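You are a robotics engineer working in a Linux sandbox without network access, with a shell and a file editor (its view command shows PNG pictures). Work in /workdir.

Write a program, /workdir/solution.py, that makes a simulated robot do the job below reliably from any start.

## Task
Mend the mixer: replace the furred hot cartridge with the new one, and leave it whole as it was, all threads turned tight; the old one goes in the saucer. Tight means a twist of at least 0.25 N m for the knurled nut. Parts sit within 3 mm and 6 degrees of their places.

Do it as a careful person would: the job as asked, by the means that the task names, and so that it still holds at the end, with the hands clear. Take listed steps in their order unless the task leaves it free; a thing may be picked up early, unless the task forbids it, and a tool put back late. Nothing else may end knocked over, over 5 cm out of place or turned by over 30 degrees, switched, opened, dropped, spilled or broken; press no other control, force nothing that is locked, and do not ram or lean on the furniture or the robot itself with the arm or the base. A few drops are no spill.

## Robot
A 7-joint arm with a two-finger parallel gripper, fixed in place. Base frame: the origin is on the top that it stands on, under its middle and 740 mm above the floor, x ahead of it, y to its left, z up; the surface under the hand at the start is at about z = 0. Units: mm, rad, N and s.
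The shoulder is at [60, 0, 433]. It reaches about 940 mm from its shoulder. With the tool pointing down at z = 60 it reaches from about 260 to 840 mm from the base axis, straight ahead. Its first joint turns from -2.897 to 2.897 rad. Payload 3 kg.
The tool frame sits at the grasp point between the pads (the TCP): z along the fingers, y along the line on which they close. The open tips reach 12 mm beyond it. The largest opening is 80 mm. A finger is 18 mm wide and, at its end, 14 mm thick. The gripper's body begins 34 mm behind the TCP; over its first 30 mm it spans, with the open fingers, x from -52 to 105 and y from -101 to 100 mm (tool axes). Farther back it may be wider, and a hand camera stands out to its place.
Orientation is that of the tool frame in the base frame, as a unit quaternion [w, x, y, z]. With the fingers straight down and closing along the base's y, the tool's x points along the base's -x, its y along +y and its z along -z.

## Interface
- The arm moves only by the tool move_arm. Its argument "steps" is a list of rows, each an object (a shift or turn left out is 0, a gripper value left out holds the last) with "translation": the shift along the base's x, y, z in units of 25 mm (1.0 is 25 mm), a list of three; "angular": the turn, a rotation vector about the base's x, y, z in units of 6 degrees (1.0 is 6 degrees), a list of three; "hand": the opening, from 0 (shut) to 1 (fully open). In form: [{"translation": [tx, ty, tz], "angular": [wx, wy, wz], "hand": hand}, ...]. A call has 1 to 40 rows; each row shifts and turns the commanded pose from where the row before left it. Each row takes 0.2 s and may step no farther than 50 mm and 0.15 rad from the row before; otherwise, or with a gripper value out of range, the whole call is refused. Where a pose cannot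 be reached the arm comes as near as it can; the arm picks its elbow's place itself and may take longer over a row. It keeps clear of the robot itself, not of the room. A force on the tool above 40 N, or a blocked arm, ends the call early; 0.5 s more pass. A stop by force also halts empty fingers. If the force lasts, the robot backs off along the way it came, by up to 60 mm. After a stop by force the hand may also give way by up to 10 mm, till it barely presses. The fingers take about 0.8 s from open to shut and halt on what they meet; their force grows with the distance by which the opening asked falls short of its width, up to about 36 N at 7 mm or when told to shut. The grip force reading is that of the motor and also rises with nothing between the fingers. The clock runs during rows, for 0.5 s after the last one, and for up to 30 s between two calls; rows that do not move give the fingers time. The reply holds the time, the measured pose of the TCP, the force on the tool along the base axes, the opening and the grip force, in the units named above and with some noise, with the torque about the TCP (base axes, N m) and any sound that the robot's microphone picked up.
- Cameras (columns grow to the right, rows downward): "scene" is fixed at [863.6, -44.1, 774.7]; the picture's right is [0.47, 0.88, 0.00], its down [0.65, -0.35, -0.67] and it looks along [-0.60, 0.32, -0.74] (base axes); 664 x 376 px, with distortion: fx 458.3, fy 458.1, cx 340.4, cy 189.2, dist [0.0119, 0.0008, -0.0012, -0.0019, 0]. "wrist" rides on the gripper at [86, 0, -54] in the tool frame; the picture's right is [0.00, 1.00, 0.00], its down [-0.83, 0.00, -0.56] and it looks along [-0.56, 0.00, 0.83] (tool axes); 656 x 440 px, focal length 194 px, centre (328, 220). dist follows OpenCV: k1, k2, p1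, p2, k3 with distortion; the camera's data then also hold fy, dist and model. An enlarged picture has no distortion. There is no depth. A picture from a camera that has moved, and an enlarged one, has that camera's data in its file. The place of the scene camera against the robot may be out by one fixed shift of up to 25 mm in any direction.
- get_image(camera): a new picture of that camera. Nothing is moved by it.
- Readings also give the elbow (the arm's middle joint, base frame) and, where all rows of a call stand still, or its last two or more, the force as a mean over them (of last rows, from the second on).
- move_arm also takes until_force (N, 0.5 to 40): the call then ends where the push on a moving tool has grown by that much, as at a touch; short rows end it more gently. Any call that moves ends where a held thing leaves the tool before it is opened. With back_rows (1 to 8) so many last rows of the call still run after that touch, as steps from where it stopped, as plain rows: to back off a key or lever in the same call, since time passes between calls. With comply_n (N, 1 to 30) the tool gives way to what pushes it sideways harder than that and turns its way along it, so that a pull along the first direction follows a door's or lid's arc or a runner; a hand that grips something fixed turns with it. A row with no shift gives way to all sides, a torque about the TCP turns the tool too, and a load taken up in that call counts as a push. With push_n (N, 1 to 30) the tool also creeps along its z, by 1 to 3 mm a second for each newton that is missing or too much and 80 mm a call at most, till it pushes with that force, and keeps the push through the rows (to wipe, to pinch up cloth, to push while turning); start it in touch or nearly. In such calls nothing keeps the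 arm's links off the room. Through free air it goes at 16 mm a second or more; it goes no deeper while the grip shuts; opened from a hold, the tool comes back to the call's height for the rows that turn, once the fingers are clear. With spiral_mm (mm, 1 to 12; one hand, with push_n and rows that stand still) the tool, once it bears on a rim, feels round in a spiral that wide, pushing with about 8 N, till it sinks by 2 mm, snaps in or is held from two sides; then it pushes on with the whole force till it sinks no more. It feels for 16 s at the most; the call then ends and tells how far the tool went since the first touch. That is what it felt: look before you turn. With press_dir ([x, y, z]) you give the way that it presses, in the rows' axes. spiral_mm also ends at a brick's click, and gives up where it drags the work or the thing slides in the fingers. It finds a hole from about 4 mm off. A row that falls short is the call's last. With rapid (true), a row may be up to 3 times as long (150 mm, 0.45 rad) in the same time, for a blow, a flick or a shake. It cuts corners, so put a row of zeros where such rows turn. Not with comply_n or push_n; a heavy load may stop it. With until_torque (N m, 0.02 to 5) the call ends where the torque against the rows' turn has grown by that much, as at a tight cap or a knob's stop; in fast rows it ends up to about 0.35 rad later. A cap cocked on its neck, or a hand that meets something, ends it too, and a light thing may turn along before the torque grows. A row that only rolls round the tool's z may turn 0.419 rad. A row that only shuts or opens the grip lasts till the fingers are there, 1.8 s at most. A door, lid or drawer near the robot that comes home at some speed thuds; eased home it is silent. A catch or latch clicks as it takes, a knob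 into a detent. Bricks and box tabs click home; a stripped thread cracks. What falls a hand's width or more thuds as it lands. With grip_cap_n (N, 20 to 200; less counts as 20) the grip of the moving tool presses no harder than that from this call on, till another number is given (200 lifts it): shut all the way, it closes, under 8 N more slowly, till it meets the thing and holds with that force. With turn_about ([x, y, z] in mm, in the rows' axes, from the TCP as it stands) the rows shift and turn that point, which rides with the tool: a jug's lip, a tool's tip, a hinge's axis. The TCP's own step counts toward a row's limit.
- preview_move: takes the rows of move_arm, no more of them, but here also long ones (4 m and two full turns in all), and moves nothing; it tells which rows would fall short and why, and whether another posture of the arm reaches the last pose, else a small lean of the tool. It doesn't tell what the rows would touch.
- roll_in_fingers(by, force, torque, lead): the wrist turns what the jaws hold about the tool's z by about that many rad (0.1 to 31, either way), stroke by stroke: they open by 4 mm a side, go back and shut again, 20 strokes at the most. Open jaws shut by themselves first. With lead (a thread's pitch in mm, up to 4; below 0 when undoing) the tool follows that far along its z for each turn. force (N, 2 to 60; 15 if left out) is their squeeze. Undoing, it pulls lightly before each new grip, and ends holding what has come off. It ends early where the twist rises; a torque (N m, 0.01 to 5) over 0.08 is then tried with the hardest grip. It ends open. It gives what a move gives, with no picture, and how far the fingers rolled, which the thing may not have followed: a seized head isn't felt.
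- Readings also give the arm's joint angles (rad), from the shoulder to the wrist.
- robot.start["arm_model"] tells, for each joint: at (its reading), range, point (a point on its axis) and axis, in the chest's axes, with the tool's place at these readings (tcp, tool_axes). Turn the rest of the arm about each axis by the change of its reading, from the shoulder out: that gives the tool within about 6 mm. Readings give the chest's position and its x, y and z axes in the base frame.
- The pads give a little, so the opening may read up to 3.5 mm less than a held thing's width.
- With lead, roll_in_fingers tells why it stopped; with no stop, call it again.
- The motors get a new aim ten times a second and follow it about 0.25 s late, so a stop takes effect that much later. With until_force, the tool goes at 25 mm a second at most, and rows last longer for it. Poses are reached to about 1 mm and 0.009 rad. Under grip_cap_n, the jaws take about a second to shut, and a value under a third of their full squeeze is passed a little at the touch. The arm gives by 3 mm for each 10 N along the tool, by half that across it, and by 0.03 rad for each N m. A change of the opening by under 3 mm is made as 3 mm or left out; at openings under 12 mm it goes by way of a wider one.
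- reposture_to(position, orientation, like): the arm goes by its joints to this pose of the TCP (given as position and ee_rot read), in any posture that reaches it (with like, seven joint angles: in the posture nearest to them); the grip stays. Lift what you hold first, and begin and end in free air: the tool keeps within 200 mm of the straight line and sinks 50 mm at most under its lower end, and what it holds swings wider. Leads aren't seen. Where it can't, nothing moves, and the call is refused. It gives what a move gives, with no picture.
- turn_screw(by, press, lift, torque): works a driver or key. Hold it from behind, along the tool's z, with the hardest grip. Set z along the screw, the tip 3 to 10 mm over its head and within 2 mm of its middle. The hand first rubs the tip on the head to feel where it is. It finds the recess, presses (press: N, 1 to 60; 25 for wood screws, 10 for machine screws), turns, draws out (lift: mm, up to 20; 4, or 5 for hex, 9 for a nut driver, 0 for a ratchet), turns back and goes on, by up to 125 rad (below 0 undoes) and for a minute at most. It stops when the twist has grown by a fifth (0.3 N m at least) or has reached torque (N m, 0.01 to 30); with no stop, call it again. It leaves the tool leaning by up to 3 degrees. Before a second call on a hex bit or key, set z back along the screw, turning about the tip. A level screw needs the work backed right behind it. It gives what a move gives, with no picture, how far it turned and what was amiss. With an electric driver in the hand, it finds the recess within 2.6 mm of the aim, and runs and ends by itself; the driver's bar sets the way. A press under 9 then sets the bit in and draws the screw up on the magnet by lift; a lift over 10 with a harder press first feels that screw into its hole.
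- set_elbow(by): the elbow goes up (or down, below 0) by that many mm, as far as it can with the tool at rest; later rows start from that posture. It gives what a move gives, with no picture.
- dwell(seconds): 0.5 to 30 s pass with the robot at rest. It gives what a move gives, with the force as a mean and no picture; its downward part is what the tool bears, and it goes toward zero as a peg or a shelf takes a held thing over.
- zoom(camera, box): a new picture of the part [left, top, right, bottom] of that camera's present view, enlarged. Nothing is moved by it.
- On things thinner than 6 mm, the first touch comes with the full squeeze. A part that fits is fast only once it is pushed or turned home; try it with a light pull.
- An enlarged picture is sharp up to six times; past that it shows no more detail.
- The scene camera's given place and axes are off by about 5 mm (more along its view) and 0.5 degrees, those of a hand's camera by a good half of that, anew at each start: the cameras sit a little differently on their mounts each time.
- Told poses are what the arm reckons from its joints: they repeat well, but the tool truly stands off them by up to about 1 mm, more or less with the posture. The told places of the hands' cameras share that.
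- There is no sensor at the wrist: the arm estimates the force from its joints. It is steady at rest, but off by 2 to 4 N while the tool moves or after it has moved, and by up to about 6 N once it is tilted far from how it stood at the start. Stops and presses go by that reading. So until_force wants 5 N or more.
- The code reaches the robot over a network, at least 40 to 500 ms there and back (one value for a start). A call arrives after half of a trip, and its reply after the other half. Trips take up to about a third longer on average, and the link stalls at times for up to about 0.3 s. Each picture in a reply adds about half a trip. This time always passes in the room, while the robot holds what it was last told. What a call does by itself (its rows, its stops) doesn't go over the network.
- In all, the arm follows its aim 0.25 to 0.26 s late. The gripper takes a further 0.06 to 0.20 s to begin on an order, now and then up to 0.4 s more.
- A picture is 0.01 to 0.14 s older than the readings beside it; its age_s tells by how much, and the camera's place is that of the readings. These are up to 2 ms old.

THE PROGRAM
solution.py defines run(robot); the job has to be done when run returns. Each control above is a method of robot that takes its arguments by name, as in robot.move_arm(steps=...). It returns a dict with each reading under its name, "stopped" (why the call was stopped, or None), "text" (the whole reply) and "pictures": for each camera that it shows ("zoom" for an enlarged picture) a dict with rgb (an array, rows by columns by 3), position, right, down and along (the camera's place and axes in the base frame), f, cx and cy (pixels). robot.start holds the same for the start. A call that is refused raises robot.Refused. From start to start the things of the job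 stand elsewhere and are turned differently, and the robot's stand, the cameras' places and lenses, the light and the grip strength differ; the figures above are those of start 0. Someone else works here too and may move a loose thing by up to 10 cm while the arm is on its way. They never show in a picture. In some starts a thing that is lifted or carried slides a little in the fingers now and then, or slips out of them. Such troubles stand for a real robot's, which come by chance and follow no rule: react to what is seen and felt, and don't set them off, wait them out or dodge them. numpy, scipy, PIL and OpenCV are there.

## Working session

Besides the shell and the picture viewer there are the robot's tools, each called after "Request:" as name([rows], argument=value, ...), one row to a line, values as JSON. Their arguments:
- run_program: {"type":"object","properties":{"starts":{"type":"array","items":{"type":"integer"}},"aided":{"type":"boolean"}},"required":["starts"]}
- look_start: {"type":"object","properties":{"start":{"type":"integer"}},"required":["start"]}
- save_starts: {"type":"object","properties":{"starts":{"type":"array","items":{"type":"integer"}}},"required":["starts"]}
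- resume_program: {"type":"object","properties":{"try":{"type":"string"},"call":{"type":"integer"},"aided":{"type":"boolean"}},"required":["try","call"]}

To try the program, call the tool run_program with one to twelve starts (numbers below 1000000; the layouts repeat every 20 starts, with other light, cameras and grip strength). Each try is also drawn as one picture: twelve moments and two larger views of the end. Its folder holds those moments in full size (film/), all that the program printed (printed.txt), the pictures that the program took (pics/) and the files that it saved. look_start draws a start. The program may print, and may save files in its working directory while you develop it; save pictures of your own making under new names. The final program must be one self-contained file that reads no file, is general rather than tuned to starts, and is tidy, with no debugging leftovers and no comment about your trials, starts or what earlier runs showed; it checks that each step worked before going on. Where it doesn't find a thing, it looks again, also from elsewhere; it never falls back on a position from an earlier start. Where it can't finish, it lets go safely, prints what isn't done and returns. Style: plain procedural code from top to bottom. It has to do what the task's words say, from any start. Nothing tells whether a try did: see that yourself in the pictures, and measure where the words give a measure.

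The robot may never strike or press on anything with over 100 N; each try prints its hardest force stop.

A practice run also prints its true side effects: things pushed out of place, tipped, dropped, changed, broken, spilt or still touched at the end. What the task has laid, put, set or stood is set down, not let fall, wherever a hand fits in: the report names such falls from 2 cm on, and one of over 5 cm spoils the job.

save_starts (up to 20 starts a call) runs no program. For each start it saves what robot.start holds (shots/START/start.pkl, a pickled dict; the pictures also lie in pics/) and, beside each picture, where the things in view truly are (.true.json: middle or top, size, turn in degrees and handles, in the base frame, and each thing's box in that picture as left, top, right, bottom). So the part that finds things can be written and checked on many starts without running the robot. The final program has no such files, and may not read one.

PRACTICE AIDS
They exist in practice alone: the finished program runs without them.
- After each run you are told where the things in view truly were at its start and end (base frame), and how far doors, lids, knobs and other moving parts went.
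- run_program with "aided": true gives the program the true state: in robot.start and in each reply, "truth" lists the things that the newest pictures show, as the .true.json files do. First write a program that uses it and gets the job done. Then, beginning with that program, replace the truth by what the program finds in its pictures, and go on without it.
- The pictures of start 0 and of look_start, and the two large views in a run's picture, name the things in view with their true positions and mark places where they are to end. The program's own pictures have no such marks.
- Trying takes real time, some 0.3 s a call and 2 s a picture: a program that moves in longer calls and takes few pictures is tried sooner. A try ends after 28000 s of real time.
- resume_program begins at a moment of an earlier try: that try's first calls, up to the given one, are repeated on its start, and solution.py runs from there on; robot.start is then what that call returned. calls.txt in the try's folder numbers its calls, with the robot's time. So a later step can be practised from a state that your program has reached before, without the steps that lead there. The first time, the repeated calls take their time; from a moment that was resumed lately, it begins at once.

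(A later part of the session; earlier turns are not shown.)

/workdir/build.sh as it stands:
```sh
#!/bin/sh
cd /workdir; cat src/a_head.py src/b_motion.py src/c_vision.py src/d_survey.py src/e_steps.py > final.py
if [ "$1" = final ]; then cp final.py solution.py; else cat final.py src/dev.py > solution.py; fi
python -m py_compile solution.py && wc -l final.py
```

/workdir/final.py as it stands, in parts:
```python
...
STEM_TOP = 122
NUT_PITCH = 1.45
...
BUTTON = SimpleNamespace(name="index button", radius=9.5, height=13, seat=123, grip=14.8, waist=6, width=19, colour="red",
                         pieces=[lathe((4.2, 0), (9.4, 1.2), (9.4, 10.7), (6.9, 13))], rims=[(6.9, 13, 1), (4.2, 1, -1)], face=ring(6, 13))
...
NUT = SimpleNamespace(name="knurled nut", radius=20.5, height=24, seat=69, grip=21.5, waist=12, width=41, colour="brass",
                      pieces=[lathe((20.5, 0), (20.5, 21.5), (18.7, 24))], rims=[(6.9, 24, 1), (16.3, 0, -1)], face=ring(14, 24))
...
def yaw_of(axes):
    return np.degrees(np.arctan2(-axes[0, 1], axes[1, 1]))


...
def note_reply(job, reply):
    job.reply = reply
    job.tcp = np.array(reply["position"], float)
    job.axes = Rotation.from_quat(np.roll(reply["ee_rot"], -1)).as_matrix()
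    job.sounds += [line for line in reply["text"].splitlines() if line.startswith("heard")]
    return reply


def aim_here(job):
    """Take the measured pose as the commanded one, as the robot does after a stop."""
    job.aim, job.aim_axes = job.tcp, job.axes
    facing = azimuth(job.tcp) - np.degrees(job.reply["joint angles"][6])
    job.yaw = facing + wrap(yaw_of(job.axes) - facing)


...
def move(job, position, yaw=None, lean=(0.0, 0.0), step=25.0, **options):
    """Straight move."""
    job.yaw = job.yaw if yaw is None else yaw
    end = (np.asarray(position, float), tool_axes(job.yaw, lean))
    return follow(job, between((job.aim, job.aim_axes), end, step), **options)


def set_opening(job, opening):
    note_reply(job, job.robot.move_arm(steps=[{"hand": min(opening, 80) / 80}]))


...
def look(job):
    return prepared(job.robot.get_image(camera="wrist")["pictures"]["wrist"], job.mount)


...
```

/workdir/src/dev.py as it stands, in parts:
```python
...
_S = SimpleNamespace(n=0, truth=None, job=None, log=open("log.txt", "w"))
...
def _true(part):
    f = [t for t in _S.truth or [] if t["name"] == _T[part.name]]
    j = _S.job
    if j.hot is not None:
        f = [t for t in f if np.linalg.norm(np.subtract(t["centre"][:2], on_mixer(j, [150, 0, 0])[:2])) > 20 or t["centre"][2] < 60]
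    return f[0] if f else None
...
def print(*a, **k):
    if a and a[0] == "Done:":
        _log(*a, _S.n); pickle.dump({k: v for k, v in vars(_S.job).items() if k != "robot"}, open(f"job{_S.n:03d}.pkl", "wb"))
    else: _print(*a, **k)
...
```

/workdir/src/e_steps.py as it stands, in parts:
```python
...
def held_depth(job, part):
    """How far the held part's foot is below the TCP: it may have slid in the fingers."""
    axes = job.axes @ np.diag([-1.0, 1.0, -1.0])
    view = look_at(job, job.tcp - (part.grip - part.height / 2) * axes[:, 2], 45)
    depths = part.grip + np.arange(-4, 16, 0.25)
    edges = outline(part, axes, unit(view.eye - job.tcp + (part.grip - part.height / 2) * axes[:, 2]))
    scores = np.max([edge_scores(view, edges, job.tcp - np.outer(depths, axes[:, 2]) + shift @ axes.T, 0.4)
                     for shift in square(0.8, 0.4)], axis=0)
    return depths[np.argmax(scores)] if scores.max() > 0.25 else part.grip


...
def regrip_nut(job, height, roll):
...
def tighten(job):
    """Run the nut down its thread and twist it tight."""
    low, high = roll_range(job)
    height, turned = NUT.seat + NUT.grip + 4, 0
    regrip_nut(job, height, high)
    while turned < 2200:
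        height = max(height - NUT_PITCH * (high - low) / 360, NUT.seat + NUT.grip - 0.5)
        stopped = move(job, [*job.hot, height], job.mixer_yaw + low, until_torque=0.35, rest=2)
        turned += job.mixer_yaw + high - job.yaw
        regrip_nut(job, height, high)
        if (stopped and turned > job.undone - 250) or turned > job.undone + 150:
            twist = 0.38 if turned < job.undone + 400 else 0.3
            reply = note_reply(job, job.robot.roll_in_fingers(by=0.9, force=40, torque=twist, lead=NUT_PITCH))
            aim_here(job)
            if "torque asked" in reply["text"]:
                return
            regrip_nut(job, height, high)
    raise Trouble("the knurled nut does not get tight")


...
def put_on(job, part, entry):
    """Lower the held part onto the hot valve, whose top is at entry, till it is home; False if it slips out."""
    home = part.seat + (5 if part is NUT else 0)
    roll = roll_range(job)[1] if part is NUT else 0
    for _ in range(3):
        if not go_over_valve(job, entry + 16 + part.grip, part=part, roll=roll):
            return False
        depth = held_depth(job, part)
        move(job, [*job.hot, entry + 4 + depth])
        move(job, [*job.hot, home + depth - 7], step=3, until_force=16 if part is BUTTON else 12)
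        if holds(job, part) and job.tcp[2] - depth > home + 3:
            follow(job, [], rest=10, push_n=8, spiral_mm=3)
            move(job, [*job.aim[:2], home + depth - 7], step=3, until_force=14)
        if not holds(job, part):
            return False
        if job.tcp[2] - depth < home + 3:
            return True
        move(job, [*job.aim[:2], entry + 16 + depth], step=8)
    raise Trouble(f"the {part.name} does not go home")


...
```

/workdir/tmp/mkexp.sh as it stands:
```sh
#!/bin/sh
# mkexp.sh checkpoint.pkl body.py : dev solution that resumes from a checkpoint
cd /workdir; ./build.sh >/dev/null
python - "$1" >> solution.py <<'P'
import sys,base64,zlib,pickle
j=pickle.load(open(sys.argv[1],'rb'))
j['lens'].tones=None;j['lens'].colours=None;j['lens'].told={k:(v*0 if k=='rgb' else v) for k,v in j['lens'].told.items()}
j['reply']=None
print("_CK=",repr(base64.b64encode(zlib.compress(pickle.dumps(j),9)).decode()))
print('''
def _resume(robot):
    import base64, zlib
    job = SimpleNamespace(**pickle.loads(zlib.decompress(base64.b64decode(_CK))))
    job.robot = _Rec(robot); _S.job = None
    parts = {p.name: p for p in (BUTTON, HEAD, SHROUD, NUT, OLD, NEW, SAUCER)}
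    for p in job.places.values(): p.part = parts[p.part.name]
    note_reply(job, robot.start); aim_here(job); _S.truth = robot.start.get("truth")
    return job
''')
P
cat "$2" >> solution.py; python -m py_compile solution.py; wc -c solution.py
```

```bash
cd /workdir && awk '/Done: put the old/{f=1} f' runs/036_start218/log.txt | head -52 | sed -E 's/ +/ /g' | cut -c1-165; grep -h "put_on" runs/036_start2*/log.txt | grep -E "o(39|40)\." | grep stopped | sed -E 's/ +/ /g' | cut -c1-125
```

```text
348 Done: put the old cartridge in the saucer 199
 #201 357 pick move p[76.9, 314.9, 98.2] o31.2 F[1.6, -1.5, -0.6] Tz-0.12 q[1.5, 0.4, 0.1, 2.9, 0.3, -0.1, 0.4] 
357 match new cartridge [ 78.6 315.7 4. ] yaw 87 up 1.0 true [79.0, 317.0, 34.0] yaw 12.0 tilt 0 (0.71, 0.83)
 #204 359 pick move p[77.9, 314.7, 98.3] o31.2 F[1.0, -0.9, -0.5] Tz-0.06 q[1.5, 0.4, 0.1, 2.9, 0.3, -0.1, 0.4] 
 #205 361 pick move p[78.3, 315.0, 59.4] o31.2 F[1.0, -1.1, 0.6] Tz-0.14 q[1.5, 0.6, 0.1, 2.8, 0.2, -0.2, 0.4] 
 #206 362 pick move p[78.2, 315.1, 59.4] o8.0 F[0.8, -0.9, 0.6] Tz-0.15 q[1.5, 0.6, 0.1, 2.8, 0.2, -0.2, 0.4] 
 #208 367 go_over_valve move p[292.5, 258.9, 151.8] o8.3 F[0.1, -0.9, -0.6] Tz0.12 q[1.4, 0.2, -0.4, 2.8, 0.5, 0.1, 1.2] 
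367 track True 0.76 hot err [-0.3 -1.1] yaw -44.7/-45.0
 #210 368 go_over_valve move p[292.3, 258.9, 151.8] o8.3 F[0.1, -0.8, -0.5] Tz0.11 q[1.4, 0.2, -0.4, 2.8, 0.5, 0.1, 1.2] 
368 depth new cartridge -2.25 true [-1.8 0.5 -0.2] tilt 0
 #212 370 put_on move p[293.1, 259.5, 138.0] o8.3 F[0.5, -0.2, -1.8] Tz0.11 q[1.3, 0.3, -0.3, 2.8, 0.7, 0.1, 1.1] 
 #213 371 put_on move p[292.7, 259.9, 133.1] o8.3 F[-0.6, -0.1, -2.0] Tz0.11 q[1.3, 0.3, -0.3, 2.8, 0.7, 0.1, 1.1] ['stopped in row 4: the force on the tool changed 
 #214 384 put_on move p[292.2, 261.9, 116.9] o8.3 F[-1.2, -2.5, 6.5] Tz0.22 q[1.2, 0.3, -0.2, 2.8, 0.8, 0.1, 1.1] ['stopped in row 10: it sank and bears again, or is
 #215 386 put_on move p[292.1, 261.8, 116.9] o8.3 F[1.7, -0.4, -1.1] Tz0.09 q[1.2, 0.3, -0.2, 2.8, 0.8, 0.1, 1.1] ['stopped in row 3: the force on the tool changed b
 #216 387 refit move p[292.7, 262.7, 116.8] o27.3 F[1.2, -0.6, -0.8] Tz0.07 q[1.2, 0.3, -0.1, 2.8, 0.8, 0.1, 1.0] 
 #217 388 refit move p[293.2, 259.4, 170.2] o27.3 F[1.6, -2.0, -1.5] Tz0.02 q[1.5, 0.1, -0.6, 2.9, 0.4, 0.2, 1.3] 
 #219 390 go_over_valve move p[293.2, 259.3, 169.9] o79.7 F[1.2, -1.6, -1.0] Tz0.02 q[1.5, 0.1, -0.6, 2.9, 0.4, 0.2, 1.3] 
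390 track True 0.76 hot err [ 0.1 -1.1] yaw -44.7/-45.0
 #221 391 go_over_valve move p[293.2, 259.3, 169.9] o79.7 F[1.2, -1.7, -1.1] Tz0.02 q[1.5, 0.1, -0.6, 2.9, 0.4, 0.2, 1.3] 
391 match new cartridge [293.4 259.1 62. ] yaw -45 up 1.0 true [293.0, 260.0, 92.0] yaw -77.0 tilt 0 (0.59, 1.0)
391 Done: fit the new cartridge 222
 #224 398 pick move p[475.1, 35.9, 59.0] o62.7 F[-1.1, -1.4, -0.3] Tz0.11 q[0.6, 0.7, -0.3, 2.4, 1.2, 0.2, -0.8] 
398 match knurled nut [475.5 35.4 0. ] yaw 5 up 1.0 true [475.0, 36.0, 12.0] yaw 16.0 tilt 0 (0.68, 1.0)
 #227 399 pick move p[476.1, 35.2, 59.0] o62.7 F[-0.6, -1.6, -0.4] Tz0.11 q[0.6, 0.7, -0.3, 2.4, 1.2, 0.2, -0.8] 
 #228 402 pick move p[475.7, 35.4, 21.3] o62.7 F[-0.5, -2.5, 0.3] Tz0.09 q[0.5, 0.8, -0.2, 2.3, 1.3, 0.2, -0.9] 
 #229 403 pick move p[475.7, 35.8, 21.3] o39.2 F[-0.3, -2.1, 0.2] Tz0.1 q[0.5, 0.8, -0.2, 2.3, 1.3, 0.2, -0.9] 
 #231 408 go_over_valve move p[293.3, 259.2, 159.5] o39.2 F[-0.4, -0.7, -1.4] Tz-0.02 q[1.5, 0.2, -0.5, 2.8, 0.6, 0.2, 0.5] 
408 track True 0.77 hot err [-0.4 -1.2] yaw -44.7/-45.0
 #233 410 go_over_valve move p[293.2, 259.1, 159.7] o39.2 F[-0.4, -1.0, -1.5] Tz0.02 q[1.5, 0.2, -0.5, 2.8, 0.6, 0.2, 0.5] 
410 depth knurled nut 0.0 true [ 0.1 -0.2 -0.8] tilt 0
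 #235 411 put_on move p[292.7, 258.3, 147.8] o39.2 F[0.3, -1.6, -1.1] Tz-0.08 q[1.4, 0.2, -0.4, 2.8, 0.7, 0.2, 0.4] 
 #236 416 put_on move p[292.8, 259.3, 94.5] o39.2 F[-2.9, -2.9, 2.5] Tz-0.03 q[1.1, 0.4, -0.0, 2.7, 1.1, 0.0, 0.0] ['stopped in row 20: the force on the tool passed 
 #237 417 regrip_nut move p[293.3, 260.1, 94.5] o52.2 F[-0.3, -0.3, -1.5] Tz-0.01 q[1.1, 0.4, -0.0, 2.7, 1.1, 0.0, 0.0] 
 #238 418 regrip_nut move p[292.7, 259.0, 94.5] o52.2 F[0.0, 1.0, -0.8] Tz0.07 q[1.1, 0.4, -0.0, 2.7, 1.1, 0.0, 0.0] 
 #239 419 regrip_nut move p[292.6, 259.1, 94.5] o39.2 F[-0.3, 0.2, 1.9] Tz0.1 q[1.1, 0.4, -0.0, 2.7, 1.1, 0.0, 0.0] 
 #240 422 tighten move p[292.3, 258.7, 94.2] o39.2 F[-0.7, -3.4, -0.2] Tz0.04 q[1.3, 0.5, -0.2, 2.7, 1.2, 0.1, 1.0] 
 #241 423 regrip_nut move p[292.3, 258.8, 94.2] o52.2 F[0.0, -0.9, -0.1] Tz0.04 q[1.3, 0.5, -0.2, 2.7, 1.2, 0.1, 1.0] 
 #242 426 regrip_nut move p[292.9, 259.0, 95.0] o52.2 F[0.6, -0.9, -0.7] Tz0.14 q[1.1, 0.4, -0.0, 2.7, 1.0, 0.0, 0.1] 
 #243 427 regrip_nut move p[293.0, 259.1, 94.7] o39.2 F[0.9, 0.6, -1.1] Tz0.07 q[1.1, 0.4, -0.0, 2.7, 1.0, 0.0, 0.1] 
 #244 430 tighten move p[292.5, 258.3, 94.6] o39.2 F[-4.2, -5.0, 5.0] Tz0.06 q[1.3, 0.5, -0.2, 2.7, 1.2, 0.1, 1.0] 
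 #245 431 regrip_nut move p[293.1, 258.9, 93.3] o52.2 F[-1.0, -1.2, -1.2] Tz0.0 q[1.3, 0.5, -0.2, 2.7, 1.2, 0.1, 1.0] 
 #246 433 regrip_nut move p[293.3, 258.5, 93.8] o52.2 F[0.1, 0.2, -0.3] Tz0.11 q[1.1, 0.4, -0.0, 2.7, 1.0, 0.0, 0.1] 
 #247 435 regrip_nut move p[292.7, 259.2, 93.6] o39.3 F[1.0, 0.8, -0.3] Tz0.09 q[1.1, 0.4, -0.0, 2.7, 1.0, 0.0, 0.1] 
 #248 438 tighten move p[292.4, 258.8, 93.4] o39.3 F[-0.7, -3.0, -1.1] Tz0.02 q[1.3, 0.5, -0.2, 2.7, 1.2, 0.1, 1.0] 
 #249 439 regrip_nut move p[292.4, 258.9, 93.4] o52.3 F[-0.1, -0.6, -0.8] Tz-0.1 q[1.3, 0.5, -0.2, 2.7, 1.3, 0.1, 1.0] 
 #250 441 regrip_nut move p[293.0, 259.1, 93.9] o52.3 F[1.5, -1.1, -0.1] Tz-0.17 q[1.1, 0.4, -0.0, 2.7, 1.1, 0.0, 0.1] 
 #251 443 regrip_nut move p[293.2, 259.2, 94.0] o39.4 F[1.2, -1.2, 2.1] Tz-0.16 q[1.1, 0.4, -0.0, 2.7, 1.1, 0.0, 0.1] 
 #252 446 tighten move p[292.6, 258.3, 93.6] o39.4 F[-1.1, 1.1, -1.4] Tz-0.09 q[1.3, 0.5, -0.2, 2.7, 1.2, 0.1, 0.9] ['stopped in row 8: the torque grew by the amount
 #253 447 regrip_nut move p[292.6, 258.3, 93.6] o52.4 F[-1.3, 0.7, -1.4] Tz-0.07 q[1.3, 0.5, -0.2, 2.7, 1.2, 0.1, 0.9] 
 #254 449 regrip_nut move p[292.8, 259.5, 93.4] o52.4 F[-0.5, -2.1, -0.6] Tz0.03 q[1.1, 0.4, -0.0, 2.7, 1.0, 0.0, 0.1] 
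 #255 451 regrip_nut move p[292.8, 259.2, 93.3] o39.3 F[-1.2, -2.4, 1.1] Tz0.0 q[1.1, 0.4, -0.0, 2.7, 1.0, 0.0, 0.1] 
 #256 454 tighten move p[292.3, 258.7, 93.2] o39.3 F[-1.3, -0.3, -1.6] Tz-0.01 q[1.3, 0.5, -0.2, 2.7, 1.2, 0.1, 1.0] 
 #219 371 put_on move p[394.7, 336.7, 94.7] o40.0 F[2.4, -1.7, 1.0] Tz0.13 q[0.8, 0.5, -0.0, 2.4, 0.1, 0.2, 0.2] ['stopped in
 #222 411 put_on move p[438.4, 239.1, 95.3] o40.3 F[-0.6, -0.2, 0.8] Tz0.02 q[0.3, 0.5, 0.1, 2.5, -0.4, 0.2, -0.2] ['stopped 
 #224 389 put_on move p[214.2, 466.0, 95.0] o39.9 F[-0.2, -1.8, -1.2] Tz0.0 q[0.9, 0.6, 0.3, 2.3, -0.6, 0.3, 0.1] ['stopped i
 #242 424 put_on move p[435.2, 226.8, 95.1] o39.3 F[0.4, -0.7, 0.0] Tz0.17 q[0.3, 0.5, 0.1, 2.5, -0.4, 0.1, 0.6] ['stopped in
 #231 458 put_on move p[301.8, 347.8, 100.5] o39.1 F[-0.6, -0.4, 1.0] Tz0.05 q[0.8, 0.5, 0.1, 2.6, -0.4, 0.1, 1.1] ['stopped 
 #243 555 put_on move p[508.5, 168.6, 95.1] o40.2 F[0.5, -1.4, 0.5] Tz0.12 q[0.5, 0.5, -0.1, 2.4, 0.2, 0.2, -0.9] ['stopped i
 #239 411 put_on move p[417.9, 298.0, 95.0] o40.3 F[-0.5, -1.2, 1.5] Tz-0.04 q[0.6, 0.5, 0.0, 2.4, -0.2, 0.2, 0.2] ['stopped 
 #236 416 put_on move p[292.8, 259.3, 94.5] o39.2 F[-2.9, -2.9, 2.5] Tz-0.03 q[1.1, 0.4, -0.0, 2.7, 1.1, 0.0, 0.0] ['stopped 
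 #224 437 put_on move p[342.6, 196.4, 94.8] o40.3 F[0.7, 1.2, -2.0] Tz0.03 q[0.2, 0.4, 0.1, 2.7, -1.2, 0.1, 1.1] ['stopped in
 #216 376 put_on move p[441.8, 314.9, 94.8] o40.3 F[0.2, 0.3, -0.4] Tz0.05 q[0.2, 0.6, 0.4, 2.3, -0.7, 0.3, 0.6] ['stopped in
 #222 431 put_on move p[508.5, 207.6, 94.9] o40.2 F[0.2, 0.8, 2.1] Tz0.27 q[0.4, 0.6, 0.0, 2.3, -0.0, 0.2, 0.2] ['stopped in 
 #222 373 put_on move p[215.6, 465.1, 94.2] o40.2 F[0.5, -0.7, -2.0] Tz0.1 q[0.9, 0.6, 0.3, 2.3, -0.5, 0.3, 0.1] ['stopped in
```

```bash
cd /workdir && python - <<'E'
p='src/e_steps.py';s=open(p).read()
s=s.replace('''        move(job, [*job.hot, home + depth - 7], step=3, until_force=16 if part is BUTTON else 12)
''','''        if not move(job, [*job.hot, home + depth + 3], step=2.5, until_force=12):
            move(job, [*job.hot, home + depth - 7], step=1.5, until_force=22 if part is BUTTON else 12)
''')
s=s.replace('''            move(job, [*job.aim[:2], home + depth - 7], step=3, until_force=14)''','''            move(job, [*job.aim[:2], home + depth - 7], step=2, until_force=14)''')
s=s.replace('''    depths = part.grip + np.arange(-4, 16, 0.25)''','''    depths = part.grip + np.arange(-4, 16, 0.25)''')
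s=s.replace('''    return depths[np.argmax(scores)] if scores.max() > 0.25 else part.grip''','''    return max(depths[np.argmax(scores)], part.grip - 1) if scores.max() > 0.25 else part.grip''')
open(p,'w').write(s)
E
for s in 205 212 218 228 233; do grep -E "tighten roll|undone" runs/036_start$s/log.txt | sed -E 's/ +/ /g' | cut -c1-150; ls runs/036_start$s/job*.pkl | tr '\n' ' '; echo; done
cat > tmp/exp5.py <<'E'
def run(robot):
    job = _resume(robot)
    job.stack_top = STEM_TOP
    h = NUT.seat + NUT.grip
    def ramp(tag, n, d):
        out = []
        for i in range(n):
            move(job, job.aim, job.yaw + d, rest=3)
            out.append(f"{yaw_of(job.axes) - job.mixer_yaw:.1f}:{job.reply['ft_torque'][2]:.2f}")
        print(tag, *out)
    def nut():
        look(job); print("nut", _true(NUT))
    set_opening(job, 60)
    move(job, [*job.tcp[:2], h], job.mixer_yaw - 20)
    ramp("free", 6, 1.5)
    nut()
    set_opening(job, 0)
    print("shut", job.reply["opening"], job.reply["ft_torque"])
    ramp("undo", 26, 1.5)
    nut()
    set_opening(job, 60)
    ramp("free", 4, 1.5)
E
tmp/mkexp.sh runs/036_start218/job323.pkl tmp/exp5.py
```

```text
279 undone 1120.0
 #283 518 tighten roll p[394.7, 336.6, 90.5] o61.2 F[1.4, -0.6, -1.0] Tz-0.09 q[0.8, 0.5, -0.0, 2.4, 0.0, 0.2, 0.4] ['fingers rolled: 0.017', 'stopped
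runs/036_start205/job016.pkl runs/036_start205/job045.pkl runs/036_start205/job059.pkl runs/036_start205/job073.pkl runs/036_start205/job087.pkl runs/036_start205/job163.pkl runs/036_start205/job181.pkl runs/036_start205/job205.pkl runs/036_start205/job290.pkl runs/036_start205/job311.pkl runs/036_start205/job332.pkl runs/036_start205/job371.pkl 
293 undone 1120.0
 #286 564 tighten roll p[438.7, 240.7, 89.7] o60.3 F[-0.7, -0.4, 0.6] Tz-0.21 q[0.4, 0.5, 0.1, 2.5, -0.3, 0.2, -0.2] ['fingers rolled: 0.017', 'stoppe
runs/036_start212/job016.pkl runs/036_start212/job045.pkl runs/036_start212/job059.pkl runs/036_start212/job073.pkl runs/036_start212/job087.pkl runs/036_start212/job163.pkl runs/036_start212/job187.pkl runs/036_start212/job208.pkl runs/036_start212/job293.pkl runs/036_start212/job314.pkl runs/036_start212/job335.pkl runs/036_start212/job356.pkl 
307 undone 1133.5879600280507
 #316 585 tighten roll p[291.4, 257.5, 90.5] o61.2 F[-0.8, -2.1, -0.8] Tz0.1 q[1.1, 0.5, -0.0, 2.7, 1.2, 0.0, 0.3] ['fingers rolled: 0.332', 'stopped:
runs/036_start218/job016.pkl runs/036_start218/job045.pkl runs/036_start218/job059.pkl runs/036_start218/job073.pkl runs/036_start218/job087.pkl runs/036_start218/job181.pkl runs/036_start218/job199.pkl runs/036_start218/job222.pkl runs/036_start218/job323.pkl runs/036_start218/job344.pkl runs/036_start218/job365.pkl runs/036_start218/job386.pkl 
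316 undone 1120.0
 #286 601 tighten roll p[507.3, 207.2, 89.6] o61.3 F[-1.1, 1.7, -0.1] Tz0.09 q[0.4, 0.6, 0.0, 2.3, -0.0, 0.2, 0.3] ['fingers rolled: 0.471', 'stopped:
runs/036_start228/job016.pkl runs/036_start228/job045.pkl runs/036_start228/job059.pkl runs/036_start228/job073.pkl runs/036_start228/job087.pkl runs/036_start228/job163.pkl runs/036_start228/job187.pkl runs/036_start228/job208.pkl runs/036_start228/job293.pkl runs/036_start228/job314.pkl runs/036_start228/job335.pkl runs/036_start228/job356.pkl 
273 undone 1120.0
 #286 523 tighten roll p[215.3, 465.5, 89.8] o60.1 F[-0.5, 1.3, -1.5] Tz-0.08 q[0.9, 0.6, 0.2, 2.3, -0.5, 0.3, 0.2] ['fingers rolled: 0.017', 'stopped
runs/036_start233/job016.pkl runs/036_start233/job045.pkl runs/036_start233/job059.pkl runs/036_start233/job073.pkl runs/036_start233/job087.pkl runs/036_start233/job163.pkl runs/036_start233/job187.pkl runs/036_start233/job208.pkl runs/036_start233/job293.pkl runs/036_start233/job314.pkl runs/036_start233/job335.pkl runs/036_start233/job356.pkl 
436504 solution.py
```

Request:
resume_program(try="runs/036_start218", call=316, aided=true)

```text
start 218: the program ran to its end; ended at 643 s after 42 calls; force stops 1, the hardest at 40 N; side effects: none; picture: runs/037_start218/film.png
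truly, at the start (base frame, mm): spare mixer tap middle [364.0, 224.0, 124.0], turned -45.0 degrees; new cartridge middle [79.0, 317.0, 34.0], turned 12.0 degrees; chrome shroud middle [295.0, 261.0, 79.0], turned -45.0 degrees; cross head middle [295.0, 261.0, 112.0], turned -45.0 degrees; chrome shroud middle [400.0, 154.0, 79.0], turned -45.0 degrees; cross head middle [400.0, 154.0, 112.0], turned -45.0 degrees; hot index button middle [295.0, 261.0, 129.0], turned -45.0 degrees; cold index button middle [400.0, 154.0, 129.0], turned -45.0 degrees; mixer scrap top [648.0, 334.0, 5.0], turned -24.0 degrees; mixer tap leaflet middle [422.0, 602.0, 133.0], turned -2.0 degrees; blue parts tray middle [26.0, 326.0, 5.0], turned 12.0 degrees
truly, at the end (base frame, mm): spare mixer tap middle [361.0, 224.0, 124.0], turned -44.0 degrees; new cartridge middle [290.0, 258.0, 92.0], turned -75.0 degrees; chrome shroud middle [10.0, 559.0, 21.0], turned 95.0 degrees; chrome shroud middle [398.0, 155.0, 79.0], turned -44.0 degrees; cross head middle [398.0, 155.0, 112.0], turned -44.0 degrees; knurled nut middle [290.0, 258.0, 81.0], turned 29.0 degrees; hot index button middle [234.0, 394.0, 7.0], turned 77.0 degrees; cold index button middle [398.0, 155.0, 129.0], turned -44.0 degrees; furred hot cartridge middle [649.0, 337.0, 35.0], turned 30.0 degrees; mixer scrap top [648.0, 334.0, 5.0], turned -24.0 degrees; blue parts tray middle [26.0, 326.0, 5.0], turned 12.0 degrees; mixer tap leaflet middle [422.0, 602.0, 133.0], turned -2.0 degrees; saucer middle [648.0, 334.0, 12.0], turned -24.0 degrees
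free -18.8:-0.19 -17.4:-0.05 -15.9:0.04 -14.5:0.02 -13.0:-0.09 -11.3:-0.06
nut {'name': 'knurled nut', 'centre': [291.0, 258.0, 81.0], 'size': [41.0, 41.0, 24.0], 'yaw': -9.0, 'tilt': 0, 'foot_top_z': [69.0, 93.0]}
shut 39.2 [0.22, -0.19, 0.14]
undo -10.2:-0.35 -8.8:-0.49 -7.2:-0.21 -5.7:0.08 -4.3:-0.02 -2.8:-0.15 -1.1:-0.17 0.4:-0.28 1.9:0.00 3.6:-0.05 5.1:0.05 6.9:-0.18 8.2:0.02 9.9:0.01 11.3:0.11 12.5:0.02 14.2:-0.02 15.7:-0.03 17.4:0.12 18.7:0.18 20.2:0.12 21.8:0.23 23.0:0.08 24.8:0.14 26.0:0.11 27.8:0.16
nut {'name': 'knurled nut', 'centre': [290.0, 258.0, 81.0], 'size': [41.0, 41.0, 24.0], 'yaw': 29.0, 'tilt': 0, 'foot_top_z': [69.0, 93.0]}
free 29.2:-0.01 30.6:-0.05 32.1:-0.01 33.6:0.05
```

```bash
cd /workdir && cat > tmp/exp5.py <<'E'
def run(robot):
    job = _resume(robot)
    job.stack_top = STEM_TOP
    h = NUT.seat + NUT.grip
    def ramp(tag, n, d, see=True):
        out = []
        for i in range(n):
            move(job, job.aim, job.yaw + d, rest=3)
            if see: job.robot.zoom(camera="wrist", box=[300, 200, 360, 240])
            t = _true(NUT)
            out.append(f"{yaw_of(job.axes) - job.mixer_yaw:.1f}:{job.reply['ft_torque'][2]:.2f}" + (f"({t['yaw']:.0f})" if see and t else ""))
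        print(tag, *out)
    def nut():
        look(job); print("nut", _true(NUT)["yaw"])
    set_opening(job, 60)
    move(job, [*job.tcp[:2], h], job.mixer_yaw + 40)
    ramp("free", 8, -1.5, False)
    nut()
    set_opening(job, 0)
    print("shut", job.reply["opening"], job.reply["ft_torque"], job.reply["gripper_force"])
    ramp("tighten", 14, -1.5)
    nut()
    set_opening(job, 60)
    ramp("free", 8, 1.5, False)
    set_opening(job, 0)
    ramp("undo", 16, .7)
    ramp("tighten", 24, -.7)
    set_opening(job, 60)
E
tmp/mkexp.sh runs/036_start228/job293.pkl tmp/exp5.py; grep -B12 "tighten roll" runs/036_start228/log.txt | sed -E 's/ +/ /g' | cut -c1-170
```

```text
500896 solution.py
 #274 561 tighten move p[508.2, 206.4, 90.4] o40.2 F[-0.6, -3.6, 1.8] Tz0.19 q[0.7, 0.6, -0.2, 2.3, 0.4, 0.3, 1.2] 
 #275 563 regrip_nut move p[508.2, 206.4, 90.4] o52.4 F[0.2, 1.6, 0.1] Tz0.2 q[0.7, 0.6, -0.2, 2.3, 0.4, 0.3, 1.2] 
 #276 566 regrip_nut move p[508.8, 207.5, 90.2] o52.4 F[-0.4, 0.1, -0.1] Tz0.02 q[0.4, 0.6, 0.0, 2.3, -0.0, 0.2, 0.2] 
 #277 567 regrip_nut move p[508.7, 207.6, 90.2] o39.4 F[-0.6, -0.1, -0.1] Tz0.05 q[0.4, 0.6, 0.0, 2.3, -0.0, 0.2, 0.2] 
 #278 572 tighten move p[508.1, 206.5, 89.8] o39.4 F[-2.6, -3.1, 0.2] Tz0.22 q[0.7, 0.6, -0.2, 2.3, 0.4, 0.3, 1.2] 
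 #279 574 regrip_nut move p[508.1, 206.5, 89.8] o52.4 F[0.3, -0.5, 0.1] Tz0.16 q[0.7, 0.6, -0.2, 2.3, 0.4, 0.3, 1.2] 
 #280 577 regrip_nut move p[508.3, 207.6, 90.5] o52.4 F[-0.8, -0.3, -0.7] Tz0.17 q[0.4, 0.6, 0.0, 2.3, -0.0, 0.2, 0.2] 
 #281 578 regrip_nut move p[508.4, 207.4, 90.6] o40.2 F[-0.6, 0.5, -0.7] Tz0.2 q[0.4, 0.6, 0.0, 2.3, -0.0, 0.2, 0.2] 
 #282 581 tighten move p[508.2, 206.3, 90.6] o40.2 F[-1.6, 0.3, 0.2] Tz-0.04 q[0.7, 0.6, -0.2, 2.3, 0.4, 0.2, 1.1] ['stopped in row 11: the torque grew by the amount aske
 #283 582 regrip_nut move p[508.2, 206.4, 90.6] o52.1 F[-0.5, 1.3, 0.2] Tz0.13 q[0.7, 0.6, -0.2, 2.3, 0.4, 0.2, 1.1] 
 #284 585 regrip_nut move p[507.3, 207.5, 90.0] o52.1 F[-1.4, -0.7, -0.8] Tz0.29 q[0.4, 0.6, 0.0, 2.3, -0.0, 0.2, 0.2] 
 #285 587 regrip_nut move p[507.4, 207.3, 90.0] o40.2 F[-1.4, -1.3, -0.2] Tz0.19 q[0.4, 0.6, 0.0, 2.3, -0.0, 0.2, 0.2] 
 #286 601 tighten roll p[507.3, 207.2, 89.6] o61.3 F[-1.1, 1.7, -0.1] Tz0.09 q[0.4, 0.6, 0.0, 2.3, -0.0, 0.2, 0.3] ['fingers rolled: 0.471', 'stopped: the twist at the wr
```

Request:
resume_program(try="runs/036_start228", call=286, aided=true)

```text
start 228: the program ran to its end; ended at 766 s after 132 calls; force stops 0; side effects: none; picture: runs/038_start228/film.png
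truly, at the start (base frame, mm): spare mixer tap middle [586.0, 196.0, 124.0], turned -27.0 degrees; new cartridge middle [281.0, 315.0, 34.0], turned 10.0 degrees; chrome shroud middle [508.0, 208.0, 79.0], turned -27.0 degrees; cross head middle [508.0, 208.0, 112.0], turned -27.0 degrees; chrome shroud middle [643.0, 141.0, 79.0], turned -27.0 degrees; cross head middle [643.0, 141.0, 112.0], turned -27.0 degrees; hot index button middle [508.0, 208.0, 129.0], turned -27.0 degrees; cold index button middle [643.0, 141.0, 129.0], turned -27.0 degrees; mixer scrap top [843.0, 350.0, 5.0], turned 26.0 degrees
truly, at the end (base frame, mm): spare mixer tap middle [586.0, 195.0, 124.0], turned -26.0 degrees; new cartridge middle [508.0, 207.0, 92.0], turned -71.0 degrees; chrome shroud middle [448.0, 327.0, 21.0], turned 65.0 degrees; cross head middle [494.0, 57.0, 12.0], turned 43.0 degrees; chrome shroud middle [642.0, 141.0, 79.0], turned -26.0 degrees; cross head middle [642.0, 141.0, 112.0], turned -26.0 degrees; knurled nut middle [508.0, 207.0, 81.0], turned -30.0 degrees; hot index button middle [403.0, 88.0, 7.0], turned 14.0 degrees; cold index button middle [642.0, 141.0, 129.0], turned -26.0 degrees; furred hot cartridge middle [819.0, 340.0, 35.0], turned 24.0 degrees; mixer scrap top [843.0, 350.0, 5.0], turned 26.0 degrees; blue parts tray middle [228.0, 326.0, 5.0], turned 10.0 degrees; saucer middle [843.0, 350.0, 12.0], turned 26.0 degrees; mixer tap leaflet middle [503.0, 604.0, 133.0], turned 0.0 degrees
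free 38.8:0.17 37.3:0.18 35.8:0.20 34.3:0.19 33.0:0.13 31.2:0.10 29.7:0.11 28.3:0.12
nut -32.0
shut 40.2 [0.06, 0.09, 0.25] 36.2
tighten 27.4:0.43(-32) 25.6:0.39(-33) 24.2:0.32(-33) 22.6:0.22(-33) 21.0:0.20(-33) 19.4:0.06(-33) 17.8:0.10(-33) 16.2:0.04(-33) 14.9:-0.15(-33) 13.3:-0.09(-33) 11.4:-0.10(-33) 10.3:-0.05(-33) 9.1:0.23(-33) 8.1:0.49(-33)
nut -33.0
free 8.7:0.17 10.2:0.02 11.7:0.12 13.2:0.08 14.7:0.10 16.2:0.14 17.7:0.18 19.0:0.25
undo 19.5:0.08(-33) 20.3:0.12(-32) 20.8:0.14(-32) 21.6:0.08(-32) 22.4:0.10(-32) 22.9:0.16(-31) 23.9:0.20(-31) 24.3:0.18(-31) 25.3:0.02(-31) 25.8:0.07(-31) 26.7:-0.07(-31) 27.2:0.25(-30) 28.2:0.26(-30) 29.0:0.11(-30) 29.5:0.39(-30) 30.3:0.12(-30)
tighten 30.3:0.38(-30) 29.6:0.62(-30) 28.8:0.35(-31) 28.0:0.50(-31) 27.2:0.49(-31) 26.7:0.52(-31) 25.9:0.56(-31) 25.0:0.26(-31) 24.4:0.35(-31) 23.5:0.43(-31) 23.1:0.33(-31) 22.0:0.26(-31) 21.5:0.22(-31) 20.9:0.18(-31) 20.1:0.21(-31) 19.4:0.01(-31) 18.6:0.05(-31) 17.9:0.25(-31) 17.2:-0.02(-31) 16.4:-0.04(-31) 15.6:0.06(-31) 15.0:-0.20(-31) 14.1:-0.19(-30) 13.4:0.02(-30)
```

```bash
cd /workdir && cat > tmp/exp5.py <<'E'
def run(robot):
    job = _resume(robot)
    job.stack_top = STEM_TOP
    h = NUT.seat + NUT.grip
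    def nut(tag):
        look(job); m = [t for t in _S.truth if t["name"] == "spare mixer tap"]
        print(tag, "nut", _true(NUT)["yaw"], "mixer", m[0]["yaw"], m[0]["centre"], job.sounds[-1:])
    job.hot = job.tcp[:2]
    nut("start")
    for tq in (0.38, 0.45, 0.52, 0.6, 0.7, 0.85):
        regrip_nut(job, h, 42)
        o = job.reply["opening"]
        r = note_reply(job, job.robot.roll_in_fingers(by=0.9, force=40, torque=tq, lead=NUT_PITCH)); aim_here(job)
        nut(f"{tq} o{o} " + " ".join(l[:60] for l in r["text"].split("\n") if l.startswith(("stopped", "fingers r", "heard"))))
    regrip_nut(job, h, -30)
    for i in range(4):
        s = move(job, job.aim, job.yaw + 15, rest=2); nut(f"undo {job.reply['ft_torque'][2]}")
E
tmp/mkexp.sh runs/036_start228/job293.pkl tmp/exp5.py
```

```text
500733 solution.py
```

Request:
resume_program(try="runs/036_start228", call=286, aided=true)

```text
start 228: the program crashed; ended at 619 s after 5 calls; force stops 0; side effects: none; picture: runs/039_start228/film.png
truly, at the start (base frame, mm): spare mixer tap middle [586.0, 196.0, 124.0], turned -27.0 degrees; new cartridge middle [281.0, 315.0, 34.0], turned 10.0 degrees; chrome shroud middle [508.0, 208.0, 79.0], turned -27.0 degrees; cross head middle [508.0, 208.0, 112.0], turned -27.0 degrees; chrome shroud middle [643.0, 141.0, 79.0], turned -27.0 degrees; cross head middle [643.0, 141.0, 112.0], turned -27.0 degrees; hot index button middle [508.0, 208.0, 129.0], turned -27.0 degrees; cold index button middle [643.0, 141.0, 129.0], turned -27.0 degrees; mixer scrap top [843.0, 350.0, 5.0], turned 26.0 degrees
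truly, at the end (base frame, mm): spare mixer tap middle [586.0, 195.0, 124.0], turned -26.0 degrees; new cartridge middle [508.0, 207.0, 92.0], turned -71.0 degrees; chrome shroud middle [448.0, 327.0, 21.0], turned 65.0 degrees; cross head middle [494.0, 57.0, 12.0], turned 43.0 degrees; chrome shroud middle [642.0, 141.0, 79.0], turned -26.0 degrees; cross head middle [642.0, 141.0, 112.0], turned -26.0 degrees; knurled nut middle [508.0, 207.0, 81.0], turned -33.0 degrees; hot index button middle [403.0, 88.0, 7.0], turned 14.0 degrees; cold index button middle [642.0, 141.0, 129.0], turned -26.0 degrees; furred hot cartridge middle [819.0, 340.0, 35.0], turned 24.0 degrees; mixer scrap top [843.0, 350.0, 5.0], turned 26.0 degrees; blue parts tray middle [228.0, 326.0, 5.0], turned 10.0 degrees; saucer middle [843.0, 350.0, 12.0], turned 26.0 degrees; mixer tap leaflet middle [503.0, 604.0, 133.0], turned 0.0 degrees
start nut -32.0 mixer -26.0 [586.0, 195.0, 124.0] ['heard: pop']
Traceback (most recent call last):
  File "solution.py", line 1447, in run
    r = note_reply(job, job.robot.roll_in_fingers(by=0.9, force=40, torque=tq, lead=NUT_PITCH)); aim_here(job)
                        ~~~~~~~~~~~~~~~~~~~~~~~~~^^^^^^^^^^^^^^^^^^^^^^^^^^^^^^^^^^^^^^^^^^^^^
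  File "solution.py", line 1361, in call
    who = [f.f_code.co_name for f in (sys._getframe(i) for i in range(1, 7)) ]
                                     ^^^^^^^^^^^^^^^^^^^^^^^^^^^^^^^^^^^^^^^
  File "solution.py", line 1361, in <genexpr>
    who = [f.f_code.co_name for f in (sys._getframe(i) for i in range(1, 7)) ]
                                      ~~~~~~~~~~~~~^^^
ValueError: call stack is not deep enough
```

```bash
cd /workdir && python - <<'E'
p='src/dev.py';s=open(p).read()
s=s.replace("who = [f.f_code.co_name for f in (sys._getframe(i) for i in range(1, 7)) ]","import traceback; who = [f.f_code.co_name for f, _ in traceback.walk_stack(sys._getframe())]")
open(p,'w').write(s)
E
tmp/mkexp.sh runs/036_start228/job293.pkl tmp/exp5.py
```

```text
500751 solution.py
```

Request:
resume_program(try="runs/036_start228", call=286, aided=true)

```text
start 228: the program ran to its end; ended at 724 s after 42 calls; force stops 0; side effects: mixer hot nut is still touched; picture: runs/040_start228/film.png
truly, at the start (base frame, mm): spare mixer tap middle [586.0, 196.0, 124.0], turned -27.0 degrees; new cartridge middle [281.0, 315.0, 34.0], turned 10.0 degrees; chrome shroud middle [508.0, 208.0, 79.0], turned -27.0 degrees; cross head middle [508.0, 208.0, 112.0], turned -27.0 degrees; chrome shroud middle [643.0, 141.0, 79.0], turned -27.0 degrees; cross head middle [643.0, 141.0, 112.0], turned -27.0 degrees; hot index button middle [508.0, 208.0, 129.0], turned -27.0 degrees; cold index button middle [643.0, 141.0, 129.0], turned -27.0 degrees; mixer scrap top [843.0, 350.0, 5.0], turned 26.0 degrees
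truly, at the end (base frame, mm): spare mixer tap middle [586.0, 195.0, 124.0], turned -26.0 degrees; new cartridge middle [508.0, 207.0, 92.0], turned -71.0 degrees; chrome shroud middle [448.0, 327.0, 21.0], turned 65.0 degrees; cross head middle [494.0, 57.0, 12.0], turned 43.0 degrees; chrome shroud middle [642.0, 141.0, 79.0], turned -26.0 degrees; cross head middle [642.0, 141.0, 112.0], turned -26.0 degrees; knurled nut middle [508.0, 207.0, 81.0], turned -12.0 degrees; hot index button middle [403.0, 88.0, 7.0], turned 14.0 degrees; cold index button middle [642.0, 141.0, 129.0], turned -26.0 degrees; furred hot cartridge middle [819.0, 340.0, 35.0], turned 24.0 degrees; mixer scrap top [843.0, 350.0, 5.0], turned 26.0 degrees; blue parts tray middle [228.0, 326.0, 5.0], turned 10.0 degrees; saucer middle [843.0, 350.0, 12.0], turned 26.0 degrees; mixer tap leaflet middle [503.0, 604.0, 133.0], turned 0.0 degrees
start nut -32.0 mixer -26.0 [586.0, 195.0, 124.0] ['heard: pop']
0.38 o39.4 fingers rolled: 0.017 stopped: the twist at the wrist rose to the torque asked for nut -33.0 mixer -26.0 [586.0, 195.0, 124.0] ['heard: pop']
0.45 o39.4 fingers rolled: 0.017 stopped: the twist at the wrist rose to the torque asked for nut -34.0 mixer -26.0 [586.0, 195.0, 124.0] ['heard: pop']
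0.52 o39.7 fingers rolled: 0.017 stopped: the twist at the wrist rose to the torque asked for nut -34.0 mixer -26.0 [586.0, 195.0, 124.0] ['heard: pop']
0.6 o39.7 fingers rolled: 0.017 stopped: the twist at the wrist rose to the torque asked for nut -34.0 mixer -26.0 [586.0, 195.0, 124.0] ['heard: pop']
0.7 o39.7 fingers rolled: 0.017 stopped: the twist at the wrist rose to the torque asked for nut -34.0 mixer -26.0 [586.0, 195.0, 124.0] ['heard: pop']
0.85 o39.7 fingers rolled: 0.908 nut -34.0 mixer -26.0 [586.0, 195.0, 124.0] ['heard: pop']
undo -0.31 nut -34.0 mixer -26.0 [586.0, 195.0, 124.0] ['heard: pop']
undo 0.23 nut -34.0 mixer -26.0 [586.0, 195.0, 124.0] ['heard: pop']
undo -0.22 nut -28.0 mixer -26.0 [586.0, 195.0, 124.0] ['heard: pop']
undo 0.06 nut -12.0 mixer -26.0 [586.0, 195.0, 124.0] ['heard: pop']
```

```bash
cd /workdir && sed -i 's/twist = 0.38 if turned < job.undone + 400 else 0.3/twist = 0.5 if turned < job.undone + 400 else 0.38/' src/e_steps.py && ./build.sh
```

```text
1337 final.py
```

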